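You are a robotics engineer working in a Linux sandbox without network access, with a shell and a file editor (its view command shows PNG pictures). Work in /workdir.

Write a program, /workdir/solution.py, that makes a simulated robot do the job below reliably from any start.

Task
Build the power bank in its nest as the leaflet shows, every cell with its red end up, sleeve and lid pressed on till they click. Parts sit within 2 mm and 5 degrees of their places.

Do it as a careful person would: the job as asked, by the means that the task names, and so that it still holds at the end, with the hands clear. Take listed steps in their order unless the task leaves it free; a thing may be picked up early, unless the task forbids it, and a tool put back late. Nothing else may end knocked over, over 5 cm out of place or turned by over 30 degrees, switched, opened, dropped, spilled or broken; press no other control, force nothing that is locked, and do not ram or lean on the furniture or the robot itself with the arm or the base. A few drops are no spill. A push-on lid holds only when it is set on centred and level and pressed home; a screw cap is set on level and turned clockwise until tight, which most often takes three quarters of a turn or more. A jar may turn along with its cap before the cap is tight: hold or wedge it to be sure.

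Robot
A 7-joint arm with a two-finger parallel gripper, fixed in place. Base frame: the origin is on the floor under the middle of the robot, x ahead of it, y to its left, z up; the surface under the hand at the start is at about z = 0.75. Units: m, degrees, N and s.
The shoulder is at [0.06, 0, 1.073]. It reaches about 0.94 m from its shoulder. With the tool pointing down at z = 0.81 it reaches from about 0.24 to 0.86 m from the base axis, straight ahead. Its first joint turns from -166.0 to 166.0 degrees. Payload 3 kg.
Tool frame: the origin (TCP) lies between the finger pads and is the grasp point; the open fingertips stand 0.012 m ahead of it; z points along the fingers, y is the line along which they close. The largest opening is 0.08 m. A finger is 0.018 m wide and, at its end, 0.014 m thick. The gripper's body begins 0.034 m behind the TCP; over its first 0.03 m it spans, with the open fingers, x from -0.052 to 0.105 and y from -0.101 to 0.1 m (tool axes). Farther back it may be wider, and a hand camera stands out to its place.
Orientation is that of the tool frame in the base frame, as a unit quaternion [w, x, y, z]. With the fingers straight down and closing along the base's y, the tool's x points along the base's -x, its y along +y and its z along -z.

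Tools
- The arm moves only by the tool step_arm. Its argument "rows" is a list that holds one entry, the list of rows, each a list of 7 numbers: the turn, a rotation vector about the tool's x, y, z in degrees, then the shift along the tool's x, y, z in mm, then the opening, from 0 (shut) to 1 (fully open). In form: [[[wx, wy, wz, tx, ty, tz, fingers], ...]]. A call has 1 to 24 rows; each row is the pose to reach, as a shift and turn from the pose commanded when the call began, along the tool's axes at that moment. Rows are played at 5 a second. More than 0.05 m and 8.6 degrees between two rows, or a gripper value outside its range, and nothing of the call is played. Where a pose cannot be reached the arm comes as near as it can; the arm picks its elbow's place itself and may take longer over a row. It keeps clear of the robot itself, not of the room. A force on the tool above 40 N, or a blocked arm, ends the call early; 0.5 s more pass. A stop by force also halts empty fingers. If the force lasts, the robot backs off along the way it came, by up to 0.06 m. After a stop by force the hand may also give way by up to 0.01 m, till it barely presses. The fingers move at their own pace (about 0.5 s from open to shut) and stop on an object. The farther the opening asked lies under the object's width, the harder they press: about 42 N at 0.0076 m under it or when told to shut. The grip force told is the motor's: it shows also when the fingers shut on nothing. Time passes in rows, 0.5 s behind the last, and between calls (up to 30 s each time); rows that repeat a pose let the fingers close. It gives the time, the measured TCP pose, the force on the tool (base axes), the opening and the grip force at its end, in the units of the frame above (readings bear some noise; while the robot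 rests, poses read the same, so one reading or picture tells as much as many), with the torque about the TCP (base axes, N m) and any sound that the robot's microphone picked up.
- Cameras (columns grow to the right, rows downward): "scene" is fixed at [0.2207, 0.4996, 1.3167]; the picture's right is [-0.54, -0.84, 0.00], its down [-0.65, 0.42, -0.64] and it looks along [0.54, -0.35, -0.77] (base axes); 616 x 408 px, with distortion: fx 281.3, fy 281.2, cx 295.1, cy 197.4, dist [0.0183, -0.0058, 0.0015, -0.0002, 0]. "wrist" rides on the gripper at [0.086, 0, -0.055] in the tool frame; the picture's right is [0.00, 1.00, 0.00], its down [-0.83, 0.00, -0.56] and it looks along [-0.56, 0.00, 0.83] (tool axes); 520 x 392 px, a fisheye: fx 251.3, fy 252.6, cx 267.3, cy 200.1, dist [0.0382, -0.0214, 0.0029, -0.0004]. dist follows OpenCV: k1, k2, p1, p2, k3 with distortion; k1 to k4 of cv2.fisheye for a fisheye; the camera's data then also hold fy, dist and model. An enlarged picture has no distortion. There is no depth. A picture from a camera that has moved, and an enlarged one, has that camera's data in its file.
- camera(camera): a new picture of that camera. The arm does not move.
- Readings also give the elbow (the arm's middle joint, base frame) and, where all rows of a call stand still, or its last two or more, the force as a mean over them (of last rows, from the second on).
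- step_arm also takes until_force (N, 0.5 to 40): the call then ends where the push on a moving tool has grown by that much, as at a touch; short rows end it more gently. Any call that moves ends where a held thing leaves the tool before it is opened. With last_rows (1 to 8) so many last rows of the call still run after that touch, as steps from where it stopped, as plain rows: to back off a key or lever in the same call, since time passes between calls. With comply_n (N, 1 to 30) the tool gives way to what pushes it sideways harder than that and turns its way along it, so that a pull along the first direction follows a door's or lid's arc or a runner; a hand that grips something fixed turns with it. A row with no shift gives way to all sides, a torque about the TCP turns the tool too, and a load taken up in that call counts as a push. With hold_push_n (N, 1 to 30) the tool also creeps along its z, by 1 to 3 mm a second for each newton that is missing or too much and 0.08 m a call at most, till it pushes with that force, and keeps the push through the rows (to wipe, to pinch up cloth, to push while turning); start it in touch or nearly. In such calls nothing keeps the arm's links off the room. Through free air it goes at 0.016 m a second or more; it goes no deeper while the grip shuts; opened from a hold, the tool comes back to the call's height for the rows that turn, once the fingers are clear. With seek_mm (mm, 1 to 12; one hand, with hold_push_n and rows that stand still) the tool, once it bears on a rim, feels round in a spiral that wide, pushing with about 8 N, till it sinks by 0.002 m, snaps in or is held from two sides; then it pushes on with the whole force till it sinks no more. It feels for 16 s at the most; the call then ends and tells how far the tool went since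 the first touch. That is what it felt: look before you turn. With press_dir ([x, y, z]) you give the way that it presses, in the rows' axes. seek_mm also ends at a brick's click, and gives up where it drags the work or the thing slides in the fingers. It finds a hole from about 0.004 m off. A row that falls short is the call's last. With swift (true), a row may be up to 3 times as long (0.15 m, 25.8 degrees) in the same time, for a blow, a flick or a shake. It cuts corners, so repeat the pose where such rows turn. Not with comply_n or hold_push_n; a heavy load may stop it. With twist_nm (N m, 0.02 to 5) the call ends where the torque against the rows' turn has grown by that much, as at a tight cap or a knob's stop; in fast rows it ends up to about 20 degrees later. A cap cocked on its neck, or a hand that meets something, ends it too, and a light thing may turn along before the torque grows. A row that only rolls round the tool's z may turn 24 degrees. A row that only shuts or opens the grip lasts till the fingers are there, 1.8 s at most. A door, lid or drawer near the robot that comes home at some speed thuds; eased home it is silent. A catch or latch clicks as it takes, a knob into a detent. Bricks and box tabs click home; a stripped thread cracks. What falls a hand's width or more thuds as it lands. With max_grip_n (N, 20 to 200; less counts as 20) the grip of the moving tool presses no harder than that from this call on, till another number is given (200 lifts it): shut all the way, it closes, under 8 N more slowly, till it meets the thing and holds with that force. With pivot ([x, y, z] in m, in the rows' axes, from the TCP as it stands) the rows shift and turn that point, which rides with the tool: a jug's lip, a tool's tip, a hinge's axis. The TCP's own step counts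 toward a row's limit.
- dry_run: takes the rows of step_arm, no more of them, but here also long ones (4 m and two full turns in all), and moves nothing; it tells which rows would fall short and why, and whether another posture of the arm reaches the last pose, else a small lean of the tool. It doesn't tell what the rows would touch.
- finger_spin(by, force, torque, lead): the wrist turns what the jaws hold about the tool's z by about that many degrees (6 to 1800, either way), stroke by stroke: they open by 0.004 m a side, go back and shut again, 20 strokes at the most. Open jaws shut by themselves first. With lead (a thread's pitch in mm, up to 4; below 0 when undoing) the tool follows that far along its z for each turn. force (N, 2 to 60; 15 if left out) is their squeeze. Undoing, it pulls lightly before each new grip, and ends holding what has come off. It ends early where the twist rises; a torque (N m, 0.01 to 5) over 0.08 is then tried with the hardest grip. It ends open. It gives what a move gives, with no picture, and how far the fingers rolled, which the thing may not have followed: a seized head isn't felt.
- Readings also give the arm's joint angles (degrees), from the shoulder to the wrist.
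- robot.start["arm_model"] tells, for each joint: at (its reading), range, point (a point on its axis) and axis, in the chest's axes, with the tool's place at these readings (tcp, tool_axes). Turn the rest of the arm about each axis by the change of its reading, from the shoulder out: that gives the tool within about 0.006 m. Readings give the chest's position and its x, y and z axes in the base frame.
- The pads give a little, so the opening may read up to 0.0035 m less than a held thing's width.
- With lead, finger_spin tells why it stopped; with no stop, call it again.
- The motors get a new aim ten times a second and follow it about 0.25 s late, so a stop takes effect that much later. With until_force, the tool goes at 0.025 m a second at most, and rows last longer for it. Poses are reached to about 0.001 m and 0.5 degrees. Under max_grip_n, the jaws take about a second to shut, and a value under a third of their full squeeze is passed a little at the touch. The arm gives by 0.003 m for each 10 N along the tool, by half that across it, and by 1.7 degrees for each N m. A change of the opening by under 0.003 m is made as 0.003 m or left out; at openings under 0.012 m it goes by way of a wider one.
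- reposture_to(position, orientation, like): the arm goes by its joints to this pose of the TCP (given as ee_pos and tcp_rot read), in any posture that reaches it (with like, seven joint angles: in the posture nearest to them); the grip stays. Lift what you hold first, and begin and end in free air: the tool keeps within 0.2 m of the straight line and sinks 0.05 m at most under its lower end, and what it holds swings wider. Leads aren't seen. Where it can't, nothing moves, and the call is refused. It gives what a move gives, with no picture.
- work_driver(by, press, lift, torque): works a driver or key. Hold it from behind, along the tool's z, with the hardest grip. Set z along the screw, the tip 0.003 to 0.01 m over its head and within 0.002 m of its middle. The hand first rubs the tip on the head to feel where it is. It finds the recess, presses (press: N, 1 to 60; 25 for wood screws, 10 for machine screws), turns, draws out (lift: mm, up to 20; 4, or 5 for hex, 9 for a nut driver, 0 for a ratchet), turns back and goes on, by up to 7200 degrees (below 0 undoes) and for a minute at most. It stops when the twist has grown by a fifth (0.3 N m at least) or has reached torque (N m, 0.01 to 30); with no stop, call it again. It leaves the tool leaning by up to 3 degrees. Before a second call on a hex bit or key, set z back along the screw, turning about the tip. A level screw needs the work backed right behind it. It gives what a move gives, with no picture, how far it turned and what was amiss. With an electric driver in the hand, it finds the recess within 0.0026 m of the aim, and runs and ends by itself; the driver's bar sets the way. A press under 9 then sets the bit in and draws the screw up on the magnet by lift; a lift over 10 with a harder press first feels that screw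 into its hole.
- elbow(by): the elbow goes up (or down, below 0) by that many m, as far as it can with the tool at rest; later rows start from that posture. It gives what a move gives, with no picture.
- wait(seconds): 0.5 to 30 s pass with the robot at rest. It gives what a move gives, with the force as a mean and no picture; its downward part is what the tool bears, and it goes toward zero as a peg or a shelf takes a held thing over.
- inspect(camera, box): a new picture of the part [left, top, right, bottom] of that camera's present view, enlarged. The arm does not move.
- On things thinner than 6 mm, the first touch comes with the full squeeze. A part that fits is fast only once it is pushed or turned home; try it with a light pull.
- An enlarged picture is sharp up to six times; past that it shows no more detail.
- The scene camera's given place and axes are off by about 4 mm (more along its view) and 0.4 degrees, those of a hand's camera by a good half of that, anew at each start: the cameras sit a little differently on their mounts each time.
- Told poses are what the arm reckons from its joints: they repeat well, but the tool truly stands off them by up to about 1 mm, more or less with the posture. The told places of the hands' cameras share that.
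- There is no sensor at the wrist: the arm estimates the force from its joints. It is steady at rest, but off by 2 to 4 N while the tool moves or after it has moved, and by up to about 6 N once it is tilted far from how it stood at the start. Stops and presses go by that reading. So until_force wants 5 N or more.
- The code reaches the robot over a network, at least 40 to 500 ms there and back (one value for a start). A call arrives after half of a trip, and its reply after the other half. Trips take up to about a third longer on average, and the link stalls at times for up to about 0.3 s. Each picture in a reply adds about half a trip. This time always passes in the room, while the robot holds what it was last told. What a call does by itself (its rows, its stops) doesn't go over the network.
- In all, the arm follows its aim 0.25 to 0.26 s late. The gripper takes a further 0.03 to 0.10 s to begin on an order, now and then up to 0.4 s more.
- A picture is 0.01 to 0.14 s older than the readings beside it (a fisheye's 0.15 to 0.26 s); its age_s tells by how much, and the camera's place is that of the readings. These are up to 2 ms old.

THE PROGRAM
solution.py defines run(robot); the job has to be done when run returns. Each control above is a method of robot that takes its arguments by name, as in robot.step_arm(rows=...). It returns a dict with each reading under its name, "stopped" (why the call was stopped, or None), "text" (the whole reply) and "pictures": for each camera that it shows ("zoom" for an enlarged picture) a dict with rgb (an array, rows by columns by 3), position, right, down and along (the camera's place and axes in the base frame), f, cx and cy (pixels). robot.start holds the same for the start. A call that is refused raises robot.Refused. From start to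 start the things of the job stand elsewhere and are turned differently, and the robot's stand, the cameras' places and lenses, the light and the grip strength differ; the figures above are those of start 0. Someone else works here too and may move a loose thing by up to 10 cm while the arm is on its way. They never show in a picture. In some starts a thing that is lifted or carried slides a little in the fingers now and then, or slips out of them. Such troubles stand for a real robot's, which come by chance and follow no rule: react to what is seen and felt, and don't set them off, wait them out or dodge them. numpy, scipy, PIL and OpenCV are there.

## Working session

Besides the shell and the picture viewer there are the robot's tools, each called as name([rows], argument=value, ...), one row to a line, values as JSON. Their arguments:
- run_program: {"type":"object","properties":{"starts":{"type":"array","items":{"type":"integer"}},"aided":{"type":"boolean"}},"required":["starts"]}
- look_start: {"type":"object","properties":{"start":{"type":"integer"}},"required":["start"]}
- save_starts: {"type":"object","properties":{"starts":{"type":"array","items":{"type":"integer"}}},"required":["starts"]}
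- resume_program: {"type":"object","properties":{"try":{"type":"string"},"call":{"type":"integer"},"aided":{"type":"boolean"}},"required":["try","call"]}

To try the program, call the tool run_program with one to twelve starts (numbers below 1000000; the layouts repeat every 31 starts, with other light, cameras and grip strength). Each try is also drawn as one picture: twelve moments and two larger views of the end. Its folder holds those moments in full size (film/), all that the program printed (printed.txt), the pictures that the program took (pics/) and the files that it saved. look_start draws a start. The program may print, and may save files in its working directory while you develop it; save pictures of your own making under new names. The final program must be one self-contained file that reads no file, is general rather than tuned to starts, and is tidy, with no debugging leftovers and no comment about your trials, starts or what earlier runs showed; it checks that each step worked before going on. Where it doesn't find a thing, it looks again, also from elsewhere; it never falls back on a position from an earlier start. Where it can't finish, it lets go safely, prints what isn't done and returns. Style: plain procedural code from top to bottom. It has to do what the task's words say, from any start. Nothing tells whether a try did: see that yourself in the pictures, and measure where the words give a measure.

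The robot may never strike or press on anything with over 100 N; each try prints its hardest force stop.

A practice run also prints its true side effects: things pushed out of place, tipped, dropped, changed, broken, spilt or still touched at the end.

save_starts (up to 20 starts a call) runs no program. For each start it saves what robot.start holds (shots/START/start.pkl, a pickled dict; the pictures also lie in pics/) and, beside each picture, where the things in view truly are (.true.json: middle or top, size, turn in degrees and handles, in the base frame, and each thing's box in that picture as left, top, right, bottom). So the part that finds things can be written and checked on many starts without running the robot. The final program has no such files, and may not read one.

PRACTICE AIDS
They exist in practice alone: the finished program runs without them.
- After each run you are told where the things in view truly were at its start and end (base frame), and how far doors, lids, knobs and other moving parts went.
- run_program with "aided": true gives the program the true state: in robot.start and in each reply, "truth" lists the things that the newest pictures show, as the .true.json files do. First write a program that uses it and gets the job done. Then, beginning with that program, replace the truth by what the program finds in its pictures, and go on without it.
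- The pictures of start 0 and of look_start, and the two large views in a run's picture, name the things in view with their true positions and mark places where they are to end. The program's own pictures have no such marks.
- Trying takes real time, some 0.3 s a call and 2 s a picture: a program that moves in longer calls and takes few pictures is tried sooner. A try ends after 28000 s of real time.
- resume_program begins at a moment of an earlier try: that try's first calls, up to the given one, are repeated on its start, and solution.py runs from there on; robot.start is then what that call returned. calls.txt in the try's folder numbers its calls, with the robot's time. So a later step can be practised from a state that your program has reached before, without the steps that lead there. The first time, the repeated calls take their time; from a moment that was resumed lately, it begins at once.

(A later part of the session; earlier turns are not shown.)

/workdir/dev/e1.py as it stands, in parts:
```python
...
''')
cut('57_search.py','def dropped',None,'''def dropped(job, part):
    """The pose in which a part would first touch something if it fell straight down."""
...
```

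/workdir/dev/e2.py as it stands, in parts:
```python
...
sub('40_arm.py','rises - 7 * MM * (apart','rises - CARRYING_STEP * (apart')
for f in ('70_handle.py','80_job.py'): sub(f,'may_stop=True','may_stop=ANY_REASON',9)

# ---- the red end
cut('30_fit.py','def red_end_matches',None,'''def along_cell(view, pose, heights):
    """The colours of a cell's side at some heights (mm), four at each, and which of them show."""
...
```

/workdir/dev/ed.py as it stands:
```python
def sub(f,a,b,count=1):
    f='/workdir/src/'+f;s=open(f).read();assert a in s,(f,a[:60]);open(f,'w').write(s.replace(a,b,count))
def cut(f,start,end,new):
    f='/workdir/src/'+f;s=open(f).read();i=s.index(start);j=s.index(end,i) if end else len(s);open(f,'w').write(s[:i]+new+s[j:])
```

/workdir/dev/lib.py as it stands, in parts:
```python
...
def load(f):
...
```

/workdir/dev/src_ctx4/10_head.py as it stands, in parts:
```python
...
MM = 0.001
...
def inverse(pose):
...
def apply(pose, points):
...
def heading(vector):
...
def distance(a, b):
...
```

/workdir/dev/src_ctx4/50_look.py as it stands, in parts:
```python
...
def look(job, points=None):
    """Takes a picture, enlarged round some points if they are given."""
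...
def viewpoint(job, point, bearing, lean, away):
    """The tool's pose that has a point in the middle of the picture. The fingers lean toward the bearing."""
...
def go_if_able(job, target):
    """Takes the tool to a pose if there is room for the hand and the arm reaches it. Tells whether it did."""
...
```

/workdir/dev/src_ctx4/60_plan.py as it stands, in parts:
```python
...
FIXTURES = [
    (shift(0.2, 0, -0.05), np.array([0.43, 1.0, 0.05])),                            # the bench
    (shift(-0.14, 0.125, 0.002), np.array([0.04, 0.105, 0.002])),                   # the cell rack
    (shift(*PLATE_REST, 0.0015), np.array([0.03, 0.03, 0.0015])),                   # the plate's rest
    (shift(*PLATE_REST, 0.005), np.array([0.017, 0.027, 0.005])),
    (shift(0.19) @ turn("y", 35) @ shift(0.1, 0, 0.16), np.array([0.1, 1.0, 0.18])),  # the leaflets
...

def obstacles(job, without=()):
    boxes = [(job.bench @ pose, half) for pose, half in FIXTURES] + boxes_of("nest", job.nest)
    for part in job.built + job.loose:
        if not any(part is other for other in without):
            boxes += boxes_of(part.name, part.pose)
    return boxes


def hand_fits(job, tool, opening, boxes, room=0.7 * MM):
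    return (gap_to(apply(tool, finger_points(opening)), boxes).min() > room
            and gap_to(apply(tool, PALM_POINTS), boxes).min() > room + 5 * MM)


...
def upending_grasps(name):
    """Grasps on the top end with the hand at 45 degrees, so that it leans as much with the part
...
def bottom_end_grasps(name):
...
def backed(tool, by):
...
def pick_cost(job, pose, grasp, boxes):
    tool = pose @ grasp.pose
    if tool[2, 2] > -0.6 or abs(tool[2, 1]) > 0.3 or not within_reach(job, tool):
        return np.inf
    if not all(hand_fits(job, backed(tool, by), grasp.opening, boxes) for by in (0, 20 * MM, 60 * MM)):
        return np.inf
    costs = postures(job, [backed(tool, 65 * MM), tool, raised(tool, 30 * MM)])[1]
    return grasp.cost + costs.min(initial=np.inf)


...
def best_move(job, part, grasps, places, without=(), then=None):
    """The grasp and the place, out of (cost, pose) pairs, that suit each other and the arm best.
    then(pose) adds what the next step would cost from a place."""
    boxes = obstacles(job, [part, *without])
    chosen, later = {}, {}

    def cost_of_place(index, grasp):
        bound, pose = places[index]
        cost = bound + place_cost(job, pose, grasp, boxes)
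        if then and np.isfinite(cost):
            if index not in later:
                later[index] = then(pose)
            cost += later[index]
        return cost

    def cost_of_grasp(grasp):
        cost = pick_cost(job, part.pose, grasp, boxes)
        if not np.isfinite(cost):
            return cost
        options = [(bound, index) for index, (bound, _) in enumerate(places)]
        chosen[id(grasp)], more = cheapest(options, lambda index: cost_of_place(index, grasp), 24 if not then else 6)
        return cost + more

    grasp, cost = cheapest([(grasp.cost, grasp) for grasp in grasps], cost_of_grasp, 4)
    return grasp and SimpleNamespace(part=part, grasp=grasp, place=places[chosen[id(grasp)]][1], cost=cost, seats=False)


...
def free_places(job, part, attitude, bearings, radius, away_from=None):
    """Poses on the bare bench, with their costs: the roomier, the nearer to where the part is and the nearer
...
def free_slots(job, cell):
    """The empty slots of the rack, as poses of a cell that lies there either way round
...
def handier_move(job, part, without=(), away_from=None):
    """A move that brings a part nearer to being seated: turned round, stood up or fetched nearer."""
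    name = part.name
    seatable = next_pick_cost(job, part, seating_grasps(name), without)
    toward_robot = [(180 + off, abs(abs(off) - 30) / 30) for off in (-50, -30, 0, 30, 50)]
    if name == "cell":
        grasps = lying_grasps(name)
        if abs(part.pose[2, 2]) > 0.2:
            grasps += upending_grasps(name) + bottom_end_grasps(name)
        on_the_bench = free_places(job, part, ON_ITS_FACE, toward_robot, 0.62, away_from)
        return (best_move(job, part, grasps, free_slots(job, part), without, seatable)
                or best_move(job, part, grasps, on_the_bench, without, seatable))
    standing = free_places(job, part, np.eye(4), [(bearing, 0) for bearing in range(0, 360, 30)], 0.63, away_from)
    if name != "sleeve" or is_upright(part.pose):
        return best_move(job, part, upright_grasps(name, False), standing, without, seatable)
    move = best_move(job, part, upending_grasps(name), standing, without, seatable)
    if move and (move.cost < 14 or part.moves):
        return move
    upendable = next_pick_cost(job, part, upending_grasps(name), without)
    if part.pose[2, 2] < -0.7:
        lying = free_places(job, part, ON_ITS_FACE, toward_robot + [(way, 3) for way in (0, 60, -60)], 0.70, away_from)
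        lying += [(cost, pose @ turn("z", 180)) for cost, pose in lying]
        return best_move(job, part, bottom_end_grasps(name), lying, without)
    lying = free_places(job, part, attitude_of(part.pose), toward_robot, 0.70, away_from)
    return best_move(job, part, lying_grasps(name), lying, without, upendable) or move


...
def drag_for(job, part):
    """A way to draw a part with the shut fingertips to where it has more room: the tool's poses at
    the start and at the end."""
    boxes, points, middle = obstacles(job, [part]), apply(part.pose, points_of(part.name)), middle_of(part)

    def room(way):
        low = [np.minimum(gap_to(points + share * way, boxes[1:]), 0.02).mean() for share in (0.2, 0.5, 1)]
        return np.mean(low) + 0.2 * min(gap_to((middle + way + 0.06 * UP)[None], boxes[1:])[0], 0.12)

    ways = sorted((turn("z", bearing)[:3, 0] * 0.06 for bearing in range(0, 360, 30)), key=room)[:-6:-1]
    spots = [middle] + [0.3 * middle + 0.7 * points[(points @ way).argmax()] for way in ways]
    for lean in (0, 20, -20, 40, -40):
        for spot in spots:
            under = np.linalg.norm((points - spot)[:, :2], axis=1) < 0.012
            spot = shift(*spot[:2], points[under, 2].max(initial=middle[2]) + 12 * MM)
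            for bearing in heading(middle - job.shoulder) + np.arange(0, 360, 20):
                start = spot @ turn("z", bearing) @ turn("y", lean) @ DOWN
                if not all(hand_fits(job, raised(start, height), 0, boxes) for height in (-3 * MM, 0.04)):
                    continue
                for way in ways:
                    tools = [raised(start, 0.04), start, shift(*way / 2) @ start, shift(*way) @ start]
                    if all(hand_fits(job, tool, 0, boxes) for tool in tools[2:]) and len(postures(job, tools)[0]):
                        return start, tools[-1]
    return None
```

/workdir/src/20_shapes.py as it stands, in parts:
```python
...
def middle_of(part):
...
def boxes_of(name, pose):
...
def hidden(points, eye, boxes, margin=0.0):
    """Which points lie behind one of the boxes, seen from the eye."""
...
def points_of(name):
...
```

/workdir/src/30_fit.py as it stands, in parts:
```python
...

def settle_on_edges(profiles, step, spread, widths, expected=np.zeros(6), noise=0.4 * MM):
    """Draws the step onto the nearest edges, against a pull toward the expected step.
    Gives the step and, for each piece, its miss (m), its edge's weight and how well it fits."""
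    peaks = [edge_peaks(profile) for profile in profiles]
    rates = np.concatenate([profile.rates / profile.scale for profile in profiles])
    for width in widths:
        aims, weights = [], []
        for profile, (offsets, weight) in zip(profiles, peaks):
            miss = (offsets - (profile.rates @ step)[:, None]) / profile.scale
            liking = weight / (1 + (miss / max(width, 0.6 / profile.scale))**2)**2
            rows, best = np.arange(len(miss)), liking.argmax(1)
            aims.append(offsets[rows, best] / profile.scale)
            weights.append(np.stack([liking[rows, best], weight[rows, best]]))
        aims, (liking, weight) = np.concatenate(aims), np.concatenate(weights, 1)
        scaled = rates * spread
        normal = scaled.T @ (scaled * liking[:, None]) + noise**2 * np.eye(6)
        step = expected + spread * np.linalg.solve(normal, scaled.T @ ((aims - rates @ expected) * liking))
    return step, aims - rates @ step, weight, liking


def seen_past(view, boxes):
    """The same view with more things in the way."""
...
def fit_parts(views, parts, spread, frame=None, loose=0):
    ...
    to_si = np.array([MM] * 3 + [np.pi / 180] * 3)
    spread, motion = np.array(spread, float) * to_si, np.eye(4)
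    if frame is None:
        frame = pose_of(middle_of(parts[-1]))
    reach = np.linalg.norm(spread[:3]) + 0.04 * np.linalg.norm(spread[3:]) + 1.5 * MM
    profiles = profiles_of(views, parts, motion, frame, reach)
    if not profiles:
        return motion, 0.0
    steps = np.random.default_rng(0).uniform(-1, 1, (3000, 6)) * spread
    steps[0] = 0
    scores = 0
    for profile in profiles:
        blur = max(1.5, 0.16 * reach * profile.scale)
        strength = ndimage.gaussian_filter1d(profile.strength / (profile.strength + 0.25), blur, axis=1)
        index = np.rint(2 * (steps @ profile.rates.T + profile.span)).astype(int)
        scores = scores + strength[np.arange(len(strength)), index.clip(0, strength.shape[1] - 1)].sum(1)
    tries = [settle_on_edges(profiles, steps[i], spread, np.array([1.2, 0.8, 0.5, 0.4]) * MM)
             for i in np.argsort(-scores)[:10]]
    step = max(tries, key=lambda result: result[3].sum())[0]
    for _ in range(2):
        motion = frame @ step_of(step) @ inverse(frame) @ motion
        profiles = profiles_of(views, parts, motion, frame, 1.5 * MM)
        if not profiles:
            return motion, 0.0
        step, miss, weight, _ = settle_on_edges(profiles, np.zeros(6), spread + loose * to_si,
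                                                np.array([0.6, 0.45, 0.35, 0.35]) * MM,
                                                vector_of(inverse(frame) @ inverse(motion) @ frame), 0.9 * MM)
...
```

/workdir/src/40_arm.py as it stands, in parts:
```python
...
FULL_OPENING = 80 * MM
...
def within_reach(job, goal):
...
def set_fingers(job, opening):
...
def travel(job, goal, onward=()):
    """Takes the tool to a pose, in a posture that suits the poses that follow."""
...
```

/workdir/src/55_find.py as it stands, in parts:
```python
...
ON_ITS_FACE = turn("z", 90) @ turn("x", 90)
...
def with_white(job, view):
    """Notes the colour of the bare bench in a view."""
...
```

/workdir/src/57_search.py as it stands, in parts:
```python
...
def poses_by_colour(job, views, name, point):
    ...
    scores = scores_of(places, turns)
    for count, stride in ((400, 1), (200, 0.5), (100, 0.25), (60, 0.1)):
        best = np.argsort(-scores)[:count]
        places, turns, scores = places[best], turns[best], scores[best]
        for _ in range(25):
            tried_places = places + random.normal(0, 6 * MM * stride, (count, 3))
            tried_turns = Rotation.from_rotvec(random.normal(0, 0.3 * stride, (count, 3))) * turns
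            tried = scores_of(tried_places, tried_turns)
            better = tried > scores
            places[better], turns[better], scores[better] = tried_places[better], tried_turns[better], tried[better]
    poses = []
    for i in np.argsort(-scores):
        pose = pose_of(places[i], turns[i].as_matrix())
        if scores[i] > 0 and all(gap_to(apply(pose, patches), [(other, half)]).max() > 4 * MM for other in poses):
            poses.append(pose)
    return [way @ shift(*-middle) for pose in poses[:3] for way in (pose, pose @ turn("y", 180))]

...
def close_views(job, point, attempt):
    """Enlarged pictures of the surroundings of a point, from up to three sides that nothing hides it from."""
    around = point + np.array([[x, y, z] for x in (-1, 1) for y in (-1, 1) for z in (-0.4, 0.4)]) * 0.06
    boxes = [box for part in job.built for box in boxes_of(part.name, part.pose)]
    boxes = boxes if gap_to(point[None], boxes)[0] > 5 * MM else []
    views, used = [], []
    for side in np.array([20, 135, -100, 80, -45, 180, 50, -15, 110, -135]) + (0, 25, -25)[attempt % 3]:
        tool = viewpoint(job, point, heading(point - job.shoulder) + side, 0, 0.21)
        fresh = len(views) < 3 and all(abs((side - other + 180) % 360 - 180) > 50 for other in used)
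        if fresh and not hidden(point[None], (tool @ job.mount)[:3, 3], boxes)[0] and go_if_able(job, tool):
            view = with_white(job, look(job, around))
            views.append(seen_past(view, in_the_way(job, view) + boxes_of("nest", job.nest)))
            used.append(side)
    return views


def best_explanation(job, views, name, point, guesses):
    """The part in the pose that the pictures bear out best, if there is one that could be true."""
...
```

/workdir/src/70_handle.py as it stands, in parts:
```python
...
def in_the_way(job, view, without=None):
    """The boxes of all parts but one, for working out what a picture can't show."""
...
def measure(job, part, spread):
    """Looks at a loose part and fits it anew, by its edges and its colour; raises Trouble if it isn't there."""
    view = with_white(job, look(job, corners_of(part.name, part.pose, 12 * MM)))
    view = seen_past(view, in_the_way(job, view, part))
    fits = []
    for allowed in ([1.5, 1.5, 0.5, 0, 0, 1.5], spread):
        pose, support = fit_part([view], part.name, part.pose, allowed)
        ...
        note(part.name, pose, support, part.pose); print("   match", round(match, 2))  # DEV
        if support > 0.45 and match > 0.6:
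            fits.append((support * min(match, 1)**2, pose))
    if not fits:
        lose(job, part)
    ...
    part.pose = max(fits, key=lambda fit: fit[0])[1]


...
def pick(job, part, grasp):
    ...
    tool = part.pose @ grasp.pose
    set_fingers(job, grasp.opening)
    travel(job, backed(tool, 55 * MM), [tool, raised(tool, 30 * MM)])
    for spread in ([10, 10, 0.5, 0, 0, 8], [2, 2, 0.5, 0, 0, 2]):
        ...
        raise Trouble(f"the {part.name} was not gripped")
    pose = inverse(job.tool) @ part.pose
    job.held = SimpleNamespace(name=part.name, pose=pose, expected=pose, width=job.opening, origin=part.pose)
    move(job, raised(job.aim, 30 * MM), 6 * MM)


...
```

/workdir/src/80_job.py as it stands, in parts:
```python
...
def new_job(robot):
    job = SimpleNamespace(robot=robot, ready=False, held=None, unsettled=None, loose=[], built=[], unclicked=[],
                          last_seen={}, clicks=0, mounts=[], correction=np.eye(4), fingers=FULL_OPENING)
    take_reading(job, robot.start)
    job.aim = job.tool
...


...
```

View /workdir/pics/a.png

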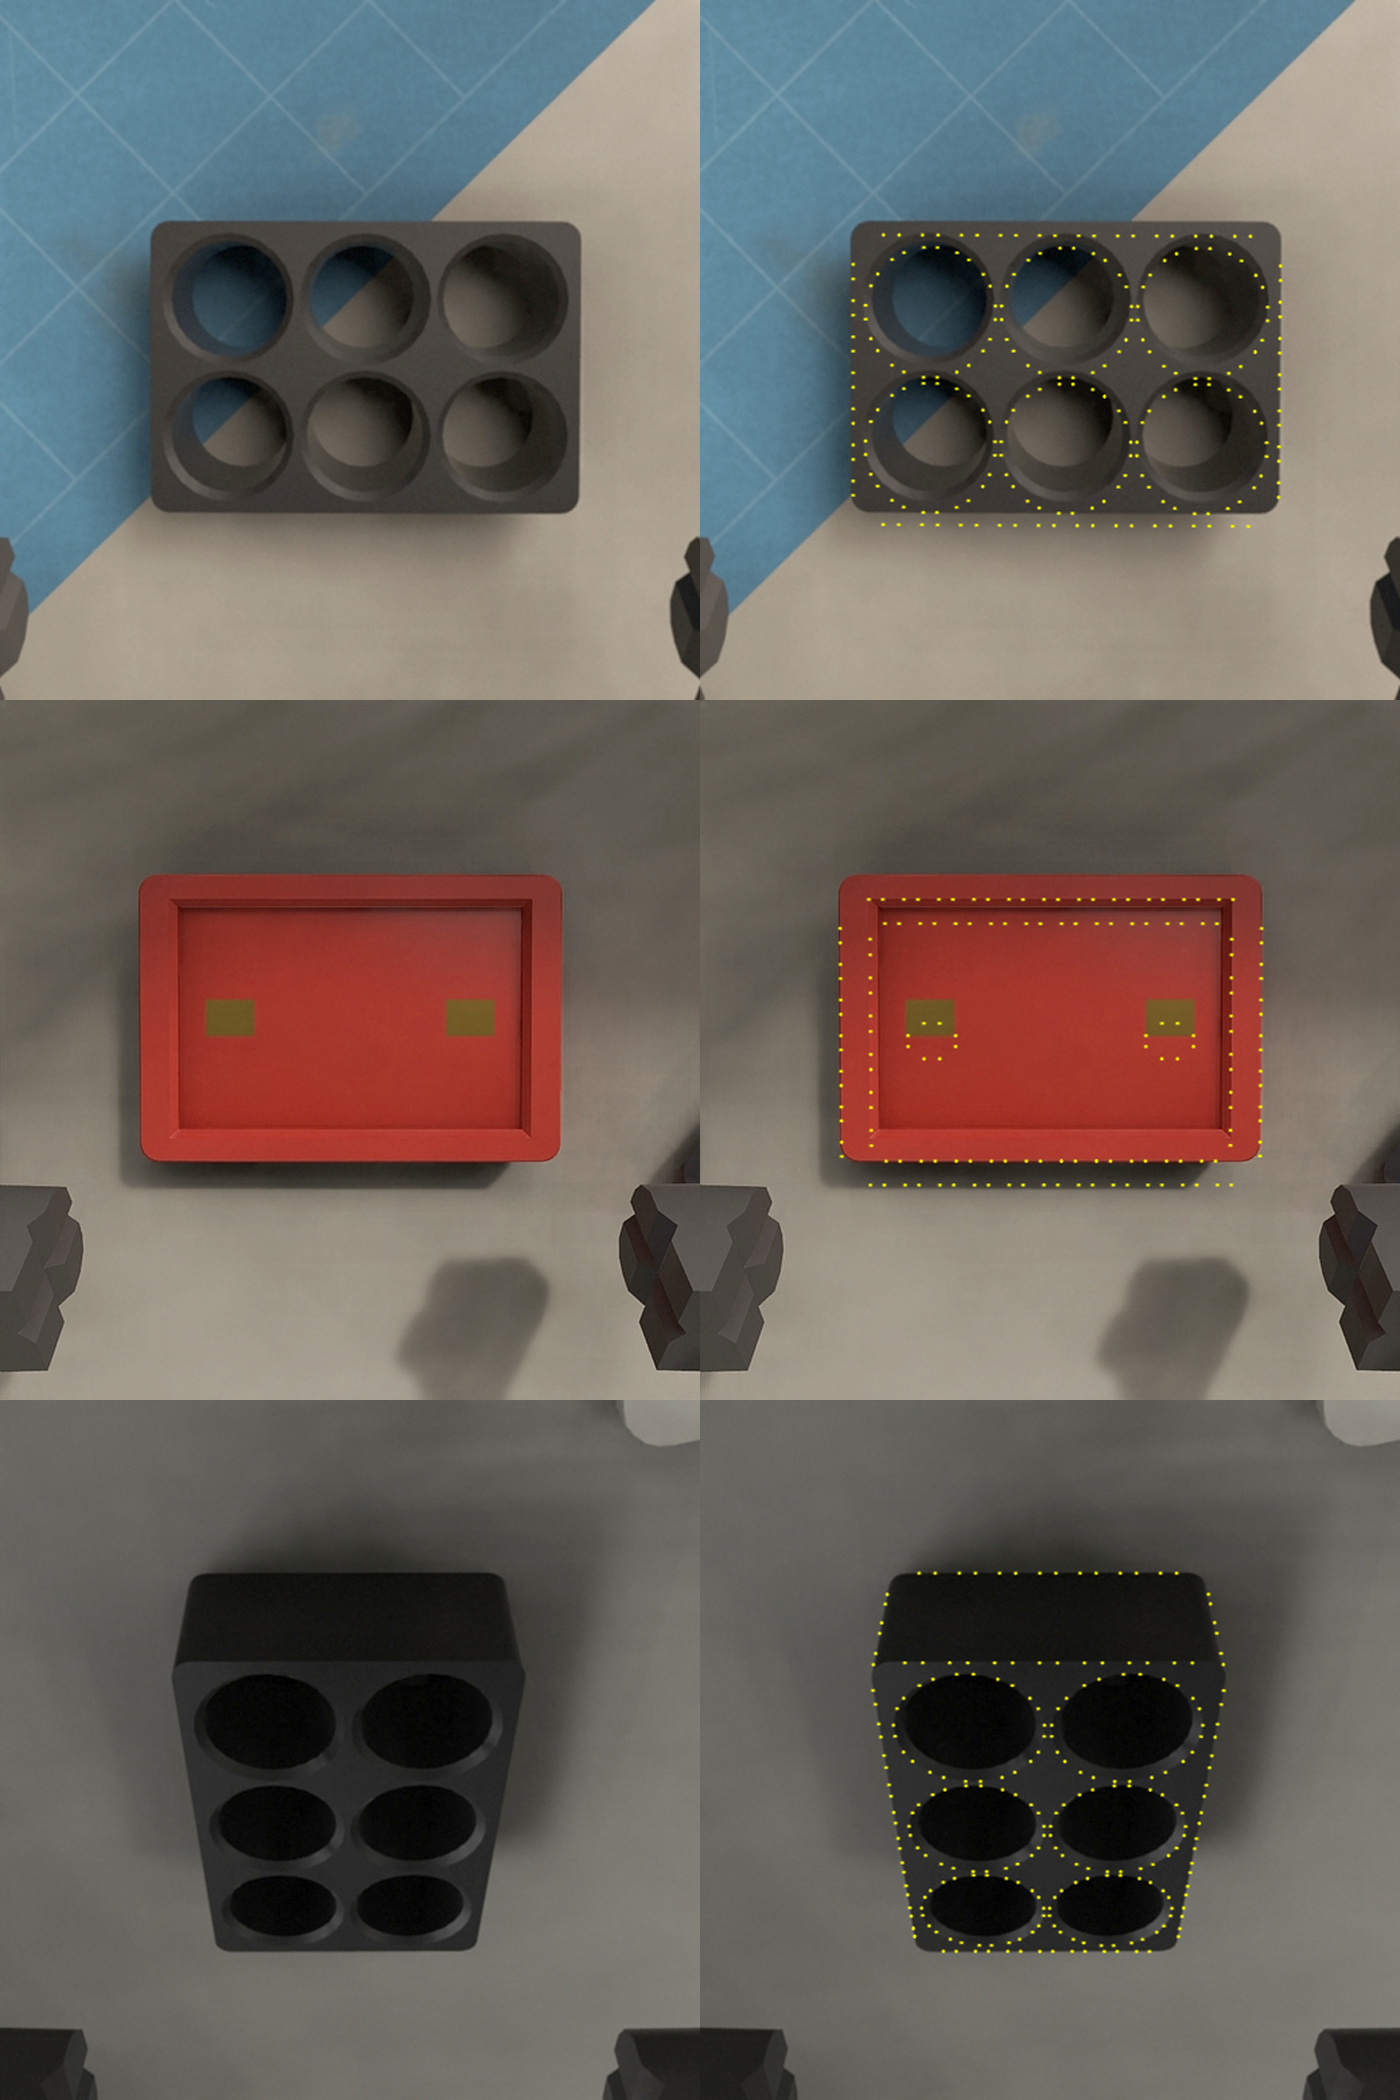

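```bash
cd /workdir/dev; cat > e3.py <<'E'
from ed import *
cut('30_fit.py','''    steps = np.random.default_rng(0).uniform(-1, 1, (3000, 6)) * spread''','''    step = max(tries''','''    tries = [settle_on_edges(profiles, step, spread, np.array([1.2, 0.8, 0.5, 0.4]) * MM)
             for step in promising_steps(profiles, spread, reach)]
''')
sub('30_fit.py','def settle_on_edges(','''def promising_steps(profiles, spread, reach):
    """Of many random steps, those that lay most pieces on edges: blurred ones first, then ever sharper ones."""
    random, best, chosen = np.random.default_rng(0), np.zeros((1, 6)), [np.zeros(6)]
    for share in (1, 0.35, 0.12):
        steps = random.choice(best, 2500) + random.uniform(-share, share, (2500, 6)) * spread
        steps, scores = steps.clip(-spread, spread), 0
        for profile in profiles:
            blur = max(1.5, 0.16 * share * reach * profile.scale)
            strength = ndimage.gaussian_filter1d(profile.strength / (profile.strength + 0.25), blur, axis=1)
            index = np.rint(2 * (steps @ profile.rates.T + profile.span)).astype(int)
            scores = scores + strength[np.arange(len(strength)), index.clip(0, strength.shape[1] - 1)].sum(1)
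        best = steps[np.argsort(-scores)[:60]]
        chosen += list(best[:4])
    return chosen


def settle_on_edges(''')
E
python3 e3.py; time python3 t23.py 012
```

```text
012_start121 121 sleeve | s 0.88 m 0.75 err 0.6 | s 0.88 m 0.75 err 0.6
012_start96 31 spacer | s 0.93 m 1.39 err 2.1 | s 0.93 m 1.39 err 2.1
012_start96 81 cell | s 0.70 m 0.26 err 10.6 | s 0.74 m 0.09 err 11.8
012_start96 88 cell | s 0.83 m 0.70 err 1.2 | s 0.83 m 0.70 err 1.2
cell 111 support [0.742 0.897 0.971] match [0.088 0.931 1.   ] err [0.713 1.311]
lid 7 support [0.931 0.936 0.964] match [1.355 1.381 1.4  ] err [0.787 1.191]
cap 7 support [0.943 0.962 0.989] match [1.345 1.347 1.4  ] err [0.755 1.189]
board 7 support [0.92  0.935 0.989] match [1.161 1.166 1.277] err [0.821 1.242]
sleeve 12 support [0.807 0.838 0.947] match [0.748 0.959 1.306] err [0.675 1.103]
plate 11 support [0.971 0.972 0.983] match [1.215 1.399 1.4  ] err [0.879 1.118]
spacer 15 support [0.894 0.91  0.968] match [1.147 1.168 1.257] err [0.742 1.465]
real	0m10.344s
user	0m19.095s
sys	0m0.181s
```

```bash
cd /workdir/dev; cat > e4.py <<'E'
from ed import *
sub('70_handle.py','support > 0.45 and match > 0.6','support > 0.6 and match > 0.6')
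cut('60_plan.py','def obstacles','def hand_fits','''def obstacles(job, without=(), doubt=0.0):
    """The boxes of the things on the bench. Those of loose parts are widened by the doubt about their places,
    but for the cells, which lie too close together for that."""
    boxes = [(job.bench @ pose, half) for pose, half in FIXTURES] + boxes_of("nest", job.nest)
    for parts, wider in ((job.built, 0.0), (job.loose, doubt)):
        for part in parts:
            if not any(part is other for other in without):
                boxes += [(pose, half + wider * (part.name != "cell") * (1 - np.abs(pose[2, :3])))
                          for pose, half in boxes_of(part.name, part.pose)]
    return boxes


''')
sub('60_plan.py','boxes = obstacles(job, [part, *without])','boxes = obstacles(job, [part, *without], 4 * MM)',2)
sub('60_plan.py','''    tool = pose @ grasp.pose
    if tool[2, 2] > -0.6 or abs(tool[2, 1]) > 0.3 or not within_reach(job, tool):
        return np.inf
''','''    """How awkward a grasp is. One that has failed there is dearer, and out of the question after a second time."""
    tool = pose @ grasp.pose
    failures = sum(distance(tool, other) < 8 * MM and abs(tool[:3, 1] @ other[:3, 1]) > 0.9 for other in job.failed_grasps)
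    if failures > 1 or tool[2, 2] > -0.6 or abs(tool[2, 1]) > 0.3 or not within_reach(job, tool):
        return np.inf
''')
sub('60_plan.py','return grasp.cost + costs.min(initial=np.inf)','return grasp.cost + 8 * failures + costs.min(initial=np.inf)')
sub('70_handle.py','''    set_fingers(job, grasp.opening)
    travel(job, backed(tool, 55 * MM)''','''    job.failed_grasps.append(tool)
    set_fingers(job, grasp.opening)
    travel(job, backed(tool, 55 * MM)''')
sub('70_handle.py','''    pose = inverse(job.tool) @ part.pose
    job.held''','''    job.failed_grasps.pop()
    pose = inverse(job.tool) @ part.pose
    job.held''')
sub('80_job.py','''last_seen={}, clicks=0,''','''last_seen={}, failed_grasps=[], clicks=0,''')
sub('80_job.py',''' mounts=[], correction=np.eye(4), fingers=FULL_OPENING)''',''' mounts=[], correction=np.eye(4),
                          fingers=FULL_OPENING)''')
sub('60_plan.py','''        if abs(part.pose[2, 2]) > 0.2:
            grasps += upending_grasps(name) + bottom_end_grasps(name)
        on_the_bench = free_places(job, part, ON_ITS_FACE, toward_robot, 0.62, away_from)
        return (best_move(job, part, grasps, free_slots(job, part), without, seatable)
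                or best_move(job, part, grasps, on_the_bench, without, seatable))
''','''        tilted = abs(part.pose[2, 2]) > 0.2
        if tilted:
            grasps += upending_grasps(name) + bottom_end_grasps(name)
        in_the_rack = free_slots(job, part)
        on_the_bench = free_places(job, part, ON_ITS_FACE, toward_robot, 0.62, away_from)
        return (best_move(job, part, grasps, in_the_rack, without, seatable)
                or best_move(job, part, grasps, on_the_bench, without, seatable)
                or (tilted and best_move(job, part, grasps, in_the_rack + on_the_bench, without)))
''')
sub('60_plan.py','''    the start and at the end."""
    boxes, points, middle = obstacles(job, [part]), apply(part.pose, points_of(part.name)), middle_of(part)
''','''    the start and at the end. There is none for a part high on the stack, which that would upset."""
    boxes, points, middle = obstacles(job, [part]), apply(part.pose, points_of(part.name)), middle_of(part)
    if np.linalg.norm((middle - job.nest[:3, 3])[:2]) < 0.05 and points[:, 2].max() > job.bench[2, 3] + 0.06:
        return None
''')
cut('57_search.py','''    for side in np.array([20, 135''','''    return views


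def best_explanation''','''    sides = np.array([20, 135, -100, 80, -45, 180, 50, -15, 110, -135]) + (0, 25, -25)[attempt % 3]
    for lean, side in ((lean, side) for lean in (0, 15, 28) for side in sides):
        tool = viewpoint(job, point, heading(point - job.shoulder) + side, lean, 0.21)
        fresh = len(views) < 3 and all(abs((side - other + 180) % 360 - 180) > 50 for other in used)
        if fresh and not hidden(point[None], (tool @ job.mount)[:3, 3], boxes)[0] and go_if_able(job, tool):
            view = with_white(job, look(job, around))
            views.append(seen_past(view, in_the_way(job, view) + boxes_of("nest", job.nest)))
            used.append(side)
''')
sub('57_search.py','better = tried > scores','better = (tried > scores) & (np.abs(tried_places - point)[:, :2].max(1) < 0.07)')
E
python3 e4.py
cat > t25.py <<'E'
# replays every recorded search of some runs against the truth
from lib import *
import lib
lib.print=lambda *a:None
P=print
for f in sorted(glob.glob('/workdir/runs/'+sys.argv[1]+'*/s[0-9]*.pkl')):
    s=pickle.load(open(f,'rb'));R=os.path.dirname(f)
    if not s['views']: continue
    vs=[load(f'{R}/v{n:03d}.pkl') for n in s['views']];job=vs[-1][1];name=s['name']
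    views=[seen_past(with_white(job,v),in_the_way(job,v)+boxes_of('nest',job.nest)) for v,_ in vs]
    part=best_explanation(job,views,name,s['point'],s['near'])
    ts=[t for _,st in vs for t in st.truth if t['name'].endswith(name) and (name!='cell' or 'battery' in t['name'])]
    known=[middle_of(p) for p in job.loose+job.built if p.name==name]
    ts=[t for t in ts if all(np.linalg.norm(t['centre']-k)>.008 for k in known)]
    if part is None: P(f[14:],name,'None; truth at',[round(1e3*np.linalg.norm((t['centre']-s['point'])[:2])) for t in ts][:3],flush=True);continue
    t=min(ts,key=lambda t:np.linalg.norm(t['centre']-middle_of(part)),default=None)
    P(f[14:],name,'z',part.pose[:3,2],'err',t and round(1e3*np.linalg.norm((t['centre']-middle_of(part))[:2]),1),t and (t['yaw'],t['tilt']),flush=True)
E
export OMP_NUM_THREADS=1 OPENBLAS_NUM_THREADS=1; (python3 mock.py $(seq 0 30) > mock.txt 2>&1 &) ; time python3 t25.py 012
```

```text
012_start100/s012.pkl sleeve z [-0.659 -0.752 -0.003] err 0.0 (-41.0, 90)
012_start100/s019.pkl plate z [-0.137  0.135  0.981] err 0.3 (-45.0, 11)
012_start100/s037.pkl cell z [-0.72  -0.693 -0.013] err 0.9 (-46.0, 90)
012_start100/s046.pkl cell z [ 0.01  -0.015 -1.   ] err 0.0 (-12.0, 0)
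012_start100/s063.pkl cell z [-0.026 -1.     0.01 ] err 0.8 (-1.0, 90)
012_start100/s072.pkl cell z [-0.708  0.706  0.004] err 1.0 (45.0, 90)
012_start100/s103.pkl cap z [0.262 0.101 0.96 ] err 0.8 (111.0, 16)
012_start100/s121.pkl board z [-0.006 -0.009  1.   ] err 0.4 (135.0, 0)
012_start103/s011.pkl sleeve z [-0.951  0.31  -0.002] err 0.5 (-108.0, 90)
012_start103/s018.pkl plate z [-0.01  -0.146  0.989] err 1.1 (-89.0, 8)
012_start118/s010.pkl sleeve None; truth at [56, 56, 56]
012_start118/s013.pkl sleeve None; truth at [171, 171, 171]
012_start118/s024.pkl plate z [ 0.115 -0.121  0.986] err 0.8 (-46.0, 10)
012_start118/s027.pkl sleeve z [0.737 0.676 0.002] err 0.8 (133.0, 90)
012_start118/s039.pkl spacer z [-0.004 -0.002  1.   ] err 0.8 (-100.0, 0)
012_start118/s051.pkl cell z [-0.4   -0.916  0.001] err 1.4 (157.0, 90)
012_start118/s065.pkl cell z [-0.708 -0.706 -0.   ] err 1.2 (135.0, 90)
012_start118/s080.pkl cell None; truth at [154, 154, 154]
012_start118/s083.pkl cell z [-0.904  0.427 -0.006] err 0.9 (65.0, 90)
012_start118/s092.pkl cell z [ 0.418 -0.897 -0.144] err 0.8 (-159.0, 98)
012_start118/s131.pkl board z [-0.006  0.001  1.   ] err 1.0 (173.0, 0)
012_start118/s144.pkl sleeve z [0.536 0.844 0.009] err 0.9 (148.0, 90)
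012_start121/s010.pkl sleeve z [ 0.002 -0.004  1.   ] err 0.6 (177.0, 0)
012_start121/s022.pkl spacer z [-0.006  0.005  1.   ] err 0.1 (-157.0, 0)
012_start121/s037.pkl cell z [-0.987 -0.16  -0.006] err 0.1 (-81.0, 90)
012_start121/s044.pkl cell z [-0.988 -0.153  0.008] err 1.1 (-81.0, 90)
012_start121/s051.pkl cell z [-1.    -0.015  0.003] err 0.9 (91.0, 90)
012_start121/s060.pkl cell z [ 0.985  0.137 -0.105] err 0.7 (107.0, 96)
012_start121/s067.pkl sleeve z [-0.483 -0.875 -0.003] err 0.8 (151.0, 90)
012_start121/s133.pkl lid z [-0.23  -0.102  0.968] err 1.0 (-81.0, 14)
012_start123/s011.pkl sleeve z [0.088 0.996 0.004] err 1.4 (175.0, 90)
012_start123/s025.pkl spacer z [ 0.001 -0.003  1.   ] err 1.4 (174.0, 0)
012_start123/s039.pkl cell z [0.19  0.982 0.009] err 0.8 (169.0, 90)
012_start123/s046.pkl cell z [ 0.195  0.981 -0.008] err 1.1 (169.0, 90)
012_start123/s053.pkl cell z [0.19  0.982 0.014] err 0.8 (169.0, 90)
012_start123/s060.pkl cell z [0.192 0.981 0.008] err 0.8 (169.0, 90)
012_start123/s067.pkl cell z [0.192 0.981 0.008] err 0.9 (169.0, 90)
012_start123/s074.pkl cell z [0.189 0.982 0.003] err 0.9 (169.0, 90)
012_start94/s011.pkl sleeve z [ 0.708 -0.706  0.002] err 0.7 (45.0, 90)
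012_start94/s036.pkl cell z [-1.    -0.002 -0.013] err 0.8 (90.0, 90)
012_start94/s043.pkl cell z [-1.    -0.006 -0.008] err 0.9 (91.0, 90)
012_start94/s058.pkl cell z [ 0.574  0.819 -0.021] err 0.4 (-35.0, 90)
012_start94/s065.pkl cell z [ 0.569  0.822 -0.007] err 0.5 (-35.0, 90)
012_start94/s080.pkl cell z [-1.     0.    -0.012] err 1.0 (-90.0, 90)
012_start94/s099.pkl cell None; truth at [353, 353, 353]
012_start94/s102.pkl cell None; truth at [220, 220, 220]
012_start94/s105.pkl cell None; truth at [213, 213, 213]
012_start94/s111.pkl cell None; truth at [353, 353, 353]
012_start94/s114.pkl cell None; truth at [220, 220, 220]
012_start94/s120.pkl cell None; truth at [353, 353, 353]
012_start94/s123.pkl cell None; truth at [220, 220, 220]
012_start94/s129.pkl cell None; truth at [353, 353, 353]
012_start94/s132.pkl cell z [-0.012  0.042 -0.999] err 217.5 (-112.0, 90)
012_start94/s138.pkl cell None; truth at [353, 353, 353]
012_start94/s141.pkl cell None; truth at [220, 220, 220]
012_start94/s147.pkl cell None; truth at [353, 353, 353]
012_start94/s150.pkl cell None; truth at [220, 220, 220]
012_start96/s011.pkl sleeve None; truth at [55, 55, 55]
012_start96/s014.pkl sleeve None; truth at [61, 61, 61]
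012_start96/s017.pkl sleeve None; truth at [307, 307, 307]
012_start96/s027.pkl spacer z [-0.003  0.003  1.   ] err 1.8 (77.0, 0)
012_start96/s030.pkl sleeve z [ 0.538 -0.843  0.006] err 1.0 (33.0, 90)
012_start96/s045.pkl cell z [-1.     0.004 -0.003] err 1.4 (90.0, 90)
012_start96/s058.pkl cell z [-1.    -0.001 -0.006] err 1.3 (-90.0, 90)
012_start96/s065.pkl cell z [-0.995  0.099 -0.011] err 1.5 (85.0, 90)
012_start96/s074.pkl cell z [-0.001 -0.004  1.   ] err 1.6 (19.0, 0)
012_start96/s080.pkl cell z [-0.843 -0.095 -0.53 ] err 9.1 (18.0, 50)
012_start96/s087.pkl cell z [0.767 0.003 0.642] err 1.5 (18.0, 50)
012_start98/s011.pkl sleeve z [-0.369 -0.93  -0.001] err 0.4 (-22.0, 90)
012_start98/s029.pkl spacer z [0.002 0.002 1.   ] err 0.5 (22.0, 0)
012_start98/s041.pkl cell z [-0.24   0.965  0.105] err 0.5 (13.0, 85)
012_start98/s050.pkl cell z [-0.829  0.56   0.007] err 0.1 (56.0, 90)
012_start98/s057.pkl cell z [-0.829  0.559 -0.008] err 0.5 (56.0, 90)
012_start98/s064.pkl cell z [-0.829  0.559 -0.004] err 0.3 (56.0, 90)
012_start98/s071.pkl cell z [-0.829  0.559  0.003] err 0.1 (56.0, 90)
012_start98/s078.pkl cell z [-0.829  0.559 -0.006] err 0.4 (56.0, 90)
real	2m9.120s
user	2m7.263s
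sys	0m1.144s
```

```bash
cd /workdir/dev; python3 views.py 012_start100 4 400 44 45 46 012_start94 130 131 132 012_start118 1 2 3 9 012_start96 1 2 3 9 10 11; grep -n "leads sleeve\|^survey\|^errors" ../runs/012_start{96,118}/log.txt | cut -c1-330 | head -20
```

```text
../runs/012_start96/log.txt:6:survey [('cell', np.float64(0.95)), ('plate', np.float64(0.92)), ('cell', np.float64(0.91)), ('cell', np.float64(0.89)), ('cell', np.float64(0.89)), ('cell', np.float64(0.88)), ('cell', np.float64(0.86)), ('lid', np.float64(0.85)), ('board', np.float64(0.79)), ('sleeve', np.float64(0.73)), ('cap', n
../runs/012_start96/log.txt:7:errors  cel 1/-0 pla 1/-0 cel 4/-0 cel 1/-1 cel 2/-0 cel 1/-1 cel 4/-0 lid 2/-0 boa 2/0 sle 6/90 cap 4/0 spa 2/-1
../runs/012_start96/log.txt:31:leads sleeve [([0.653, 0.138, 0.777], np.float64(0.72)), ([0.651, 0.139, 0.777], np.float64(0.65)), ([0.63, 0.172, 0.777], np.float64(0.26)), ([0.632, 0.171, 0.777], np.float64(0.31)), ([0.649, 0.154, 0.786], np.float64(0.33)), ([0.625, 0.178, 0.786], np.float64(0.31)), ([0.617, 0.475, 0.786], np.f
../runs/012_start96/log.txt:89:errors  cel 1/-0 cel 4/-0 cel 1/-1 cel 2/-0 cel 1/-1 cel 4/-0 lid 2/-0 boa 2/0 cap 4/0 spa 2/-1
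../runs/012_start96/log.txt:90:leads sleeve [([0.695, 0.175, 0.777], np.float64(0.62)), ([0.692, 0.176, 0.777], np.float64(0.65)), ([0.677, 0.199, 0.777], np.float64(0.35)), ([0.671, 0.209, 0.777], np.float64(0.33)), ([0.683, 0.186, 0.786], np.float64(0.36)), ([0.666, 0.214, 0.786], np.float64(0.21)), ([0.682, 0.187, 0.788], np.
../runs/012_start96/log.txt:106:errors  cel 1/-0 cel 4/-0 cel 1/-1 cel 2/-0 cel 1/-1 cel 4/-0 lid 2/-0 boa 2/0 cap 4/0 spa 2/-1 sle 1/-0
../runs/012_start96/log.txt:147:errors  cel 1/-0 cel 1/-1 cel 2/-0 cel 1/-1 cel 4/-0 lid 2/-0 boa 2/0 cap 4/0 sle 1/-0 cel 1/-0
../runs/012_start96/log.txt:188:errors  cel 2/-1 cel 2/-0 cel 1/-1 cel 4/-0 lid 2/-0 boa 2/0 cap 4/0 sle 1/-0 cel 1/-0
../runs/012_start96/log.txt:211:errors  cel 2/-1 cel 2/-0 cel 1/-1 cel 4/-0 lid 8/-1 boa 2/0 cap 4/0 sle 1/-0 cel 1/-1
../runs/012_start96/log.txt:240:errors  cel 2/-1 cel 2/-0 cel 1/-1 cel 4/-0 lid 8/-1 boa 2/0 cap 4/0 sle 1/-0 cel 2/-35
../runs/012_start96/log.txt:259:errors  cel 2/-1 cel 2/-0 cel 1/-1 cel 4/-0 lid 8/-1 boa 2/0 cap 4/0 sle 1/-0 cel 10/81
../runs/012_start96/log.txt:282:errors  cel 2/-1 cel 2/-0 cel 1/-1 cel 4/-0 lid 8/-1 boa 2/0 cap 4/0 sle 1/-0 cel 1/72
../runs/012_start118/log.txt:7:survey [('lid', np.float64(0.96)), ('cell', np.float64(0.92)), ('cell', np.float64(0.89)), ('board', np.float64(0.88)), ('cell', np.float64(0.87)), ('cell', np.float64(0.83)), ('cell', np.float64(0.82)), ('plate', np.float64(0.79)), ('cell', np.float64(0.76)), ('sleeve', np.float64(0.65)), ('spacer
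../runs/012_start118/log.txt:8:errors  lid 5/0 cel 5/-0 cel 2/-1 boa 5/-0 cel 4/-0 cel 4/0 cel 4/-1 pla 4/-0 cel 5/-0 sle 3/90 spa 2/-1 cap 0/0
../runs/012_start118/log.txt:28:leads sleeve [([0.761, 0.017, 0.778], np.float64(0.66)), ([0.761, 0.016, 0.778], np.float64(0.54)), ([0.927, 0.233, 0.787], np.float64(0.04)), ([0.861, 0.074, 0.787], np.float64(0.18)), ([0.543, 0.117, 0.787], np.float64(0.05)), ([0.926, 0.23, 0.789], np.float64(0.05)), ([0.544, 0.116, 0.789], np.
../runs/012_start118/log.txt:71:errors  lid 5/0 cel 5/-0 cel 2/-1 boa 5/-0 cel 4/-0 cel 4/0 cel 4/-1 cel 5/-0 spa 2/-1 cap 0/0 pla 1/-0
../runs/012_start118/log.txt:72:leads sleeve [([0.713, -0.012, 0.778], np.float64(0.69)), ([0.714, -0.011, 0.778], np.float64(0.62)), ([0.892, 0.281, 0.778], np.float64(0.15)), ([0.895, 0.281, 0.778], np.float64(0.18)), ([0.932, 0.234, 0.787], np.float64(0.22)), ([0.93, 0.23, 0.789], np.float64(0.09)), ([0.824, -0.116, 0.789], n
../runs/012_start118/log.txt:82:errors  lid 5/0 cel 5/-0 cel 2/-1 boa 5/-0 cel 4/-0 cel 4/0 cel 4/-1 cel 5/-0 spa 2/-1 cap 0/0 pla 1/-0 sle 1/-0
../runs/012_start118/log.txt:120:errors  lid 5/0 cel 5/-0 cel 2/-1 boa 5/-0 cel 4/-0 cel 4/0 cel 4/-1 cel 5/-0 cap 0/0 sle 1/-0 spa 1/0
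../runs/012_start118/log.txt:155:errors  lid 5/0 cel 5/-0 boa 5/-0 cel 4/-0 cel 4/0 cel 4/-1 cel 5/-0 cap 0/0 sle 1/-0 cel 1/-1
```

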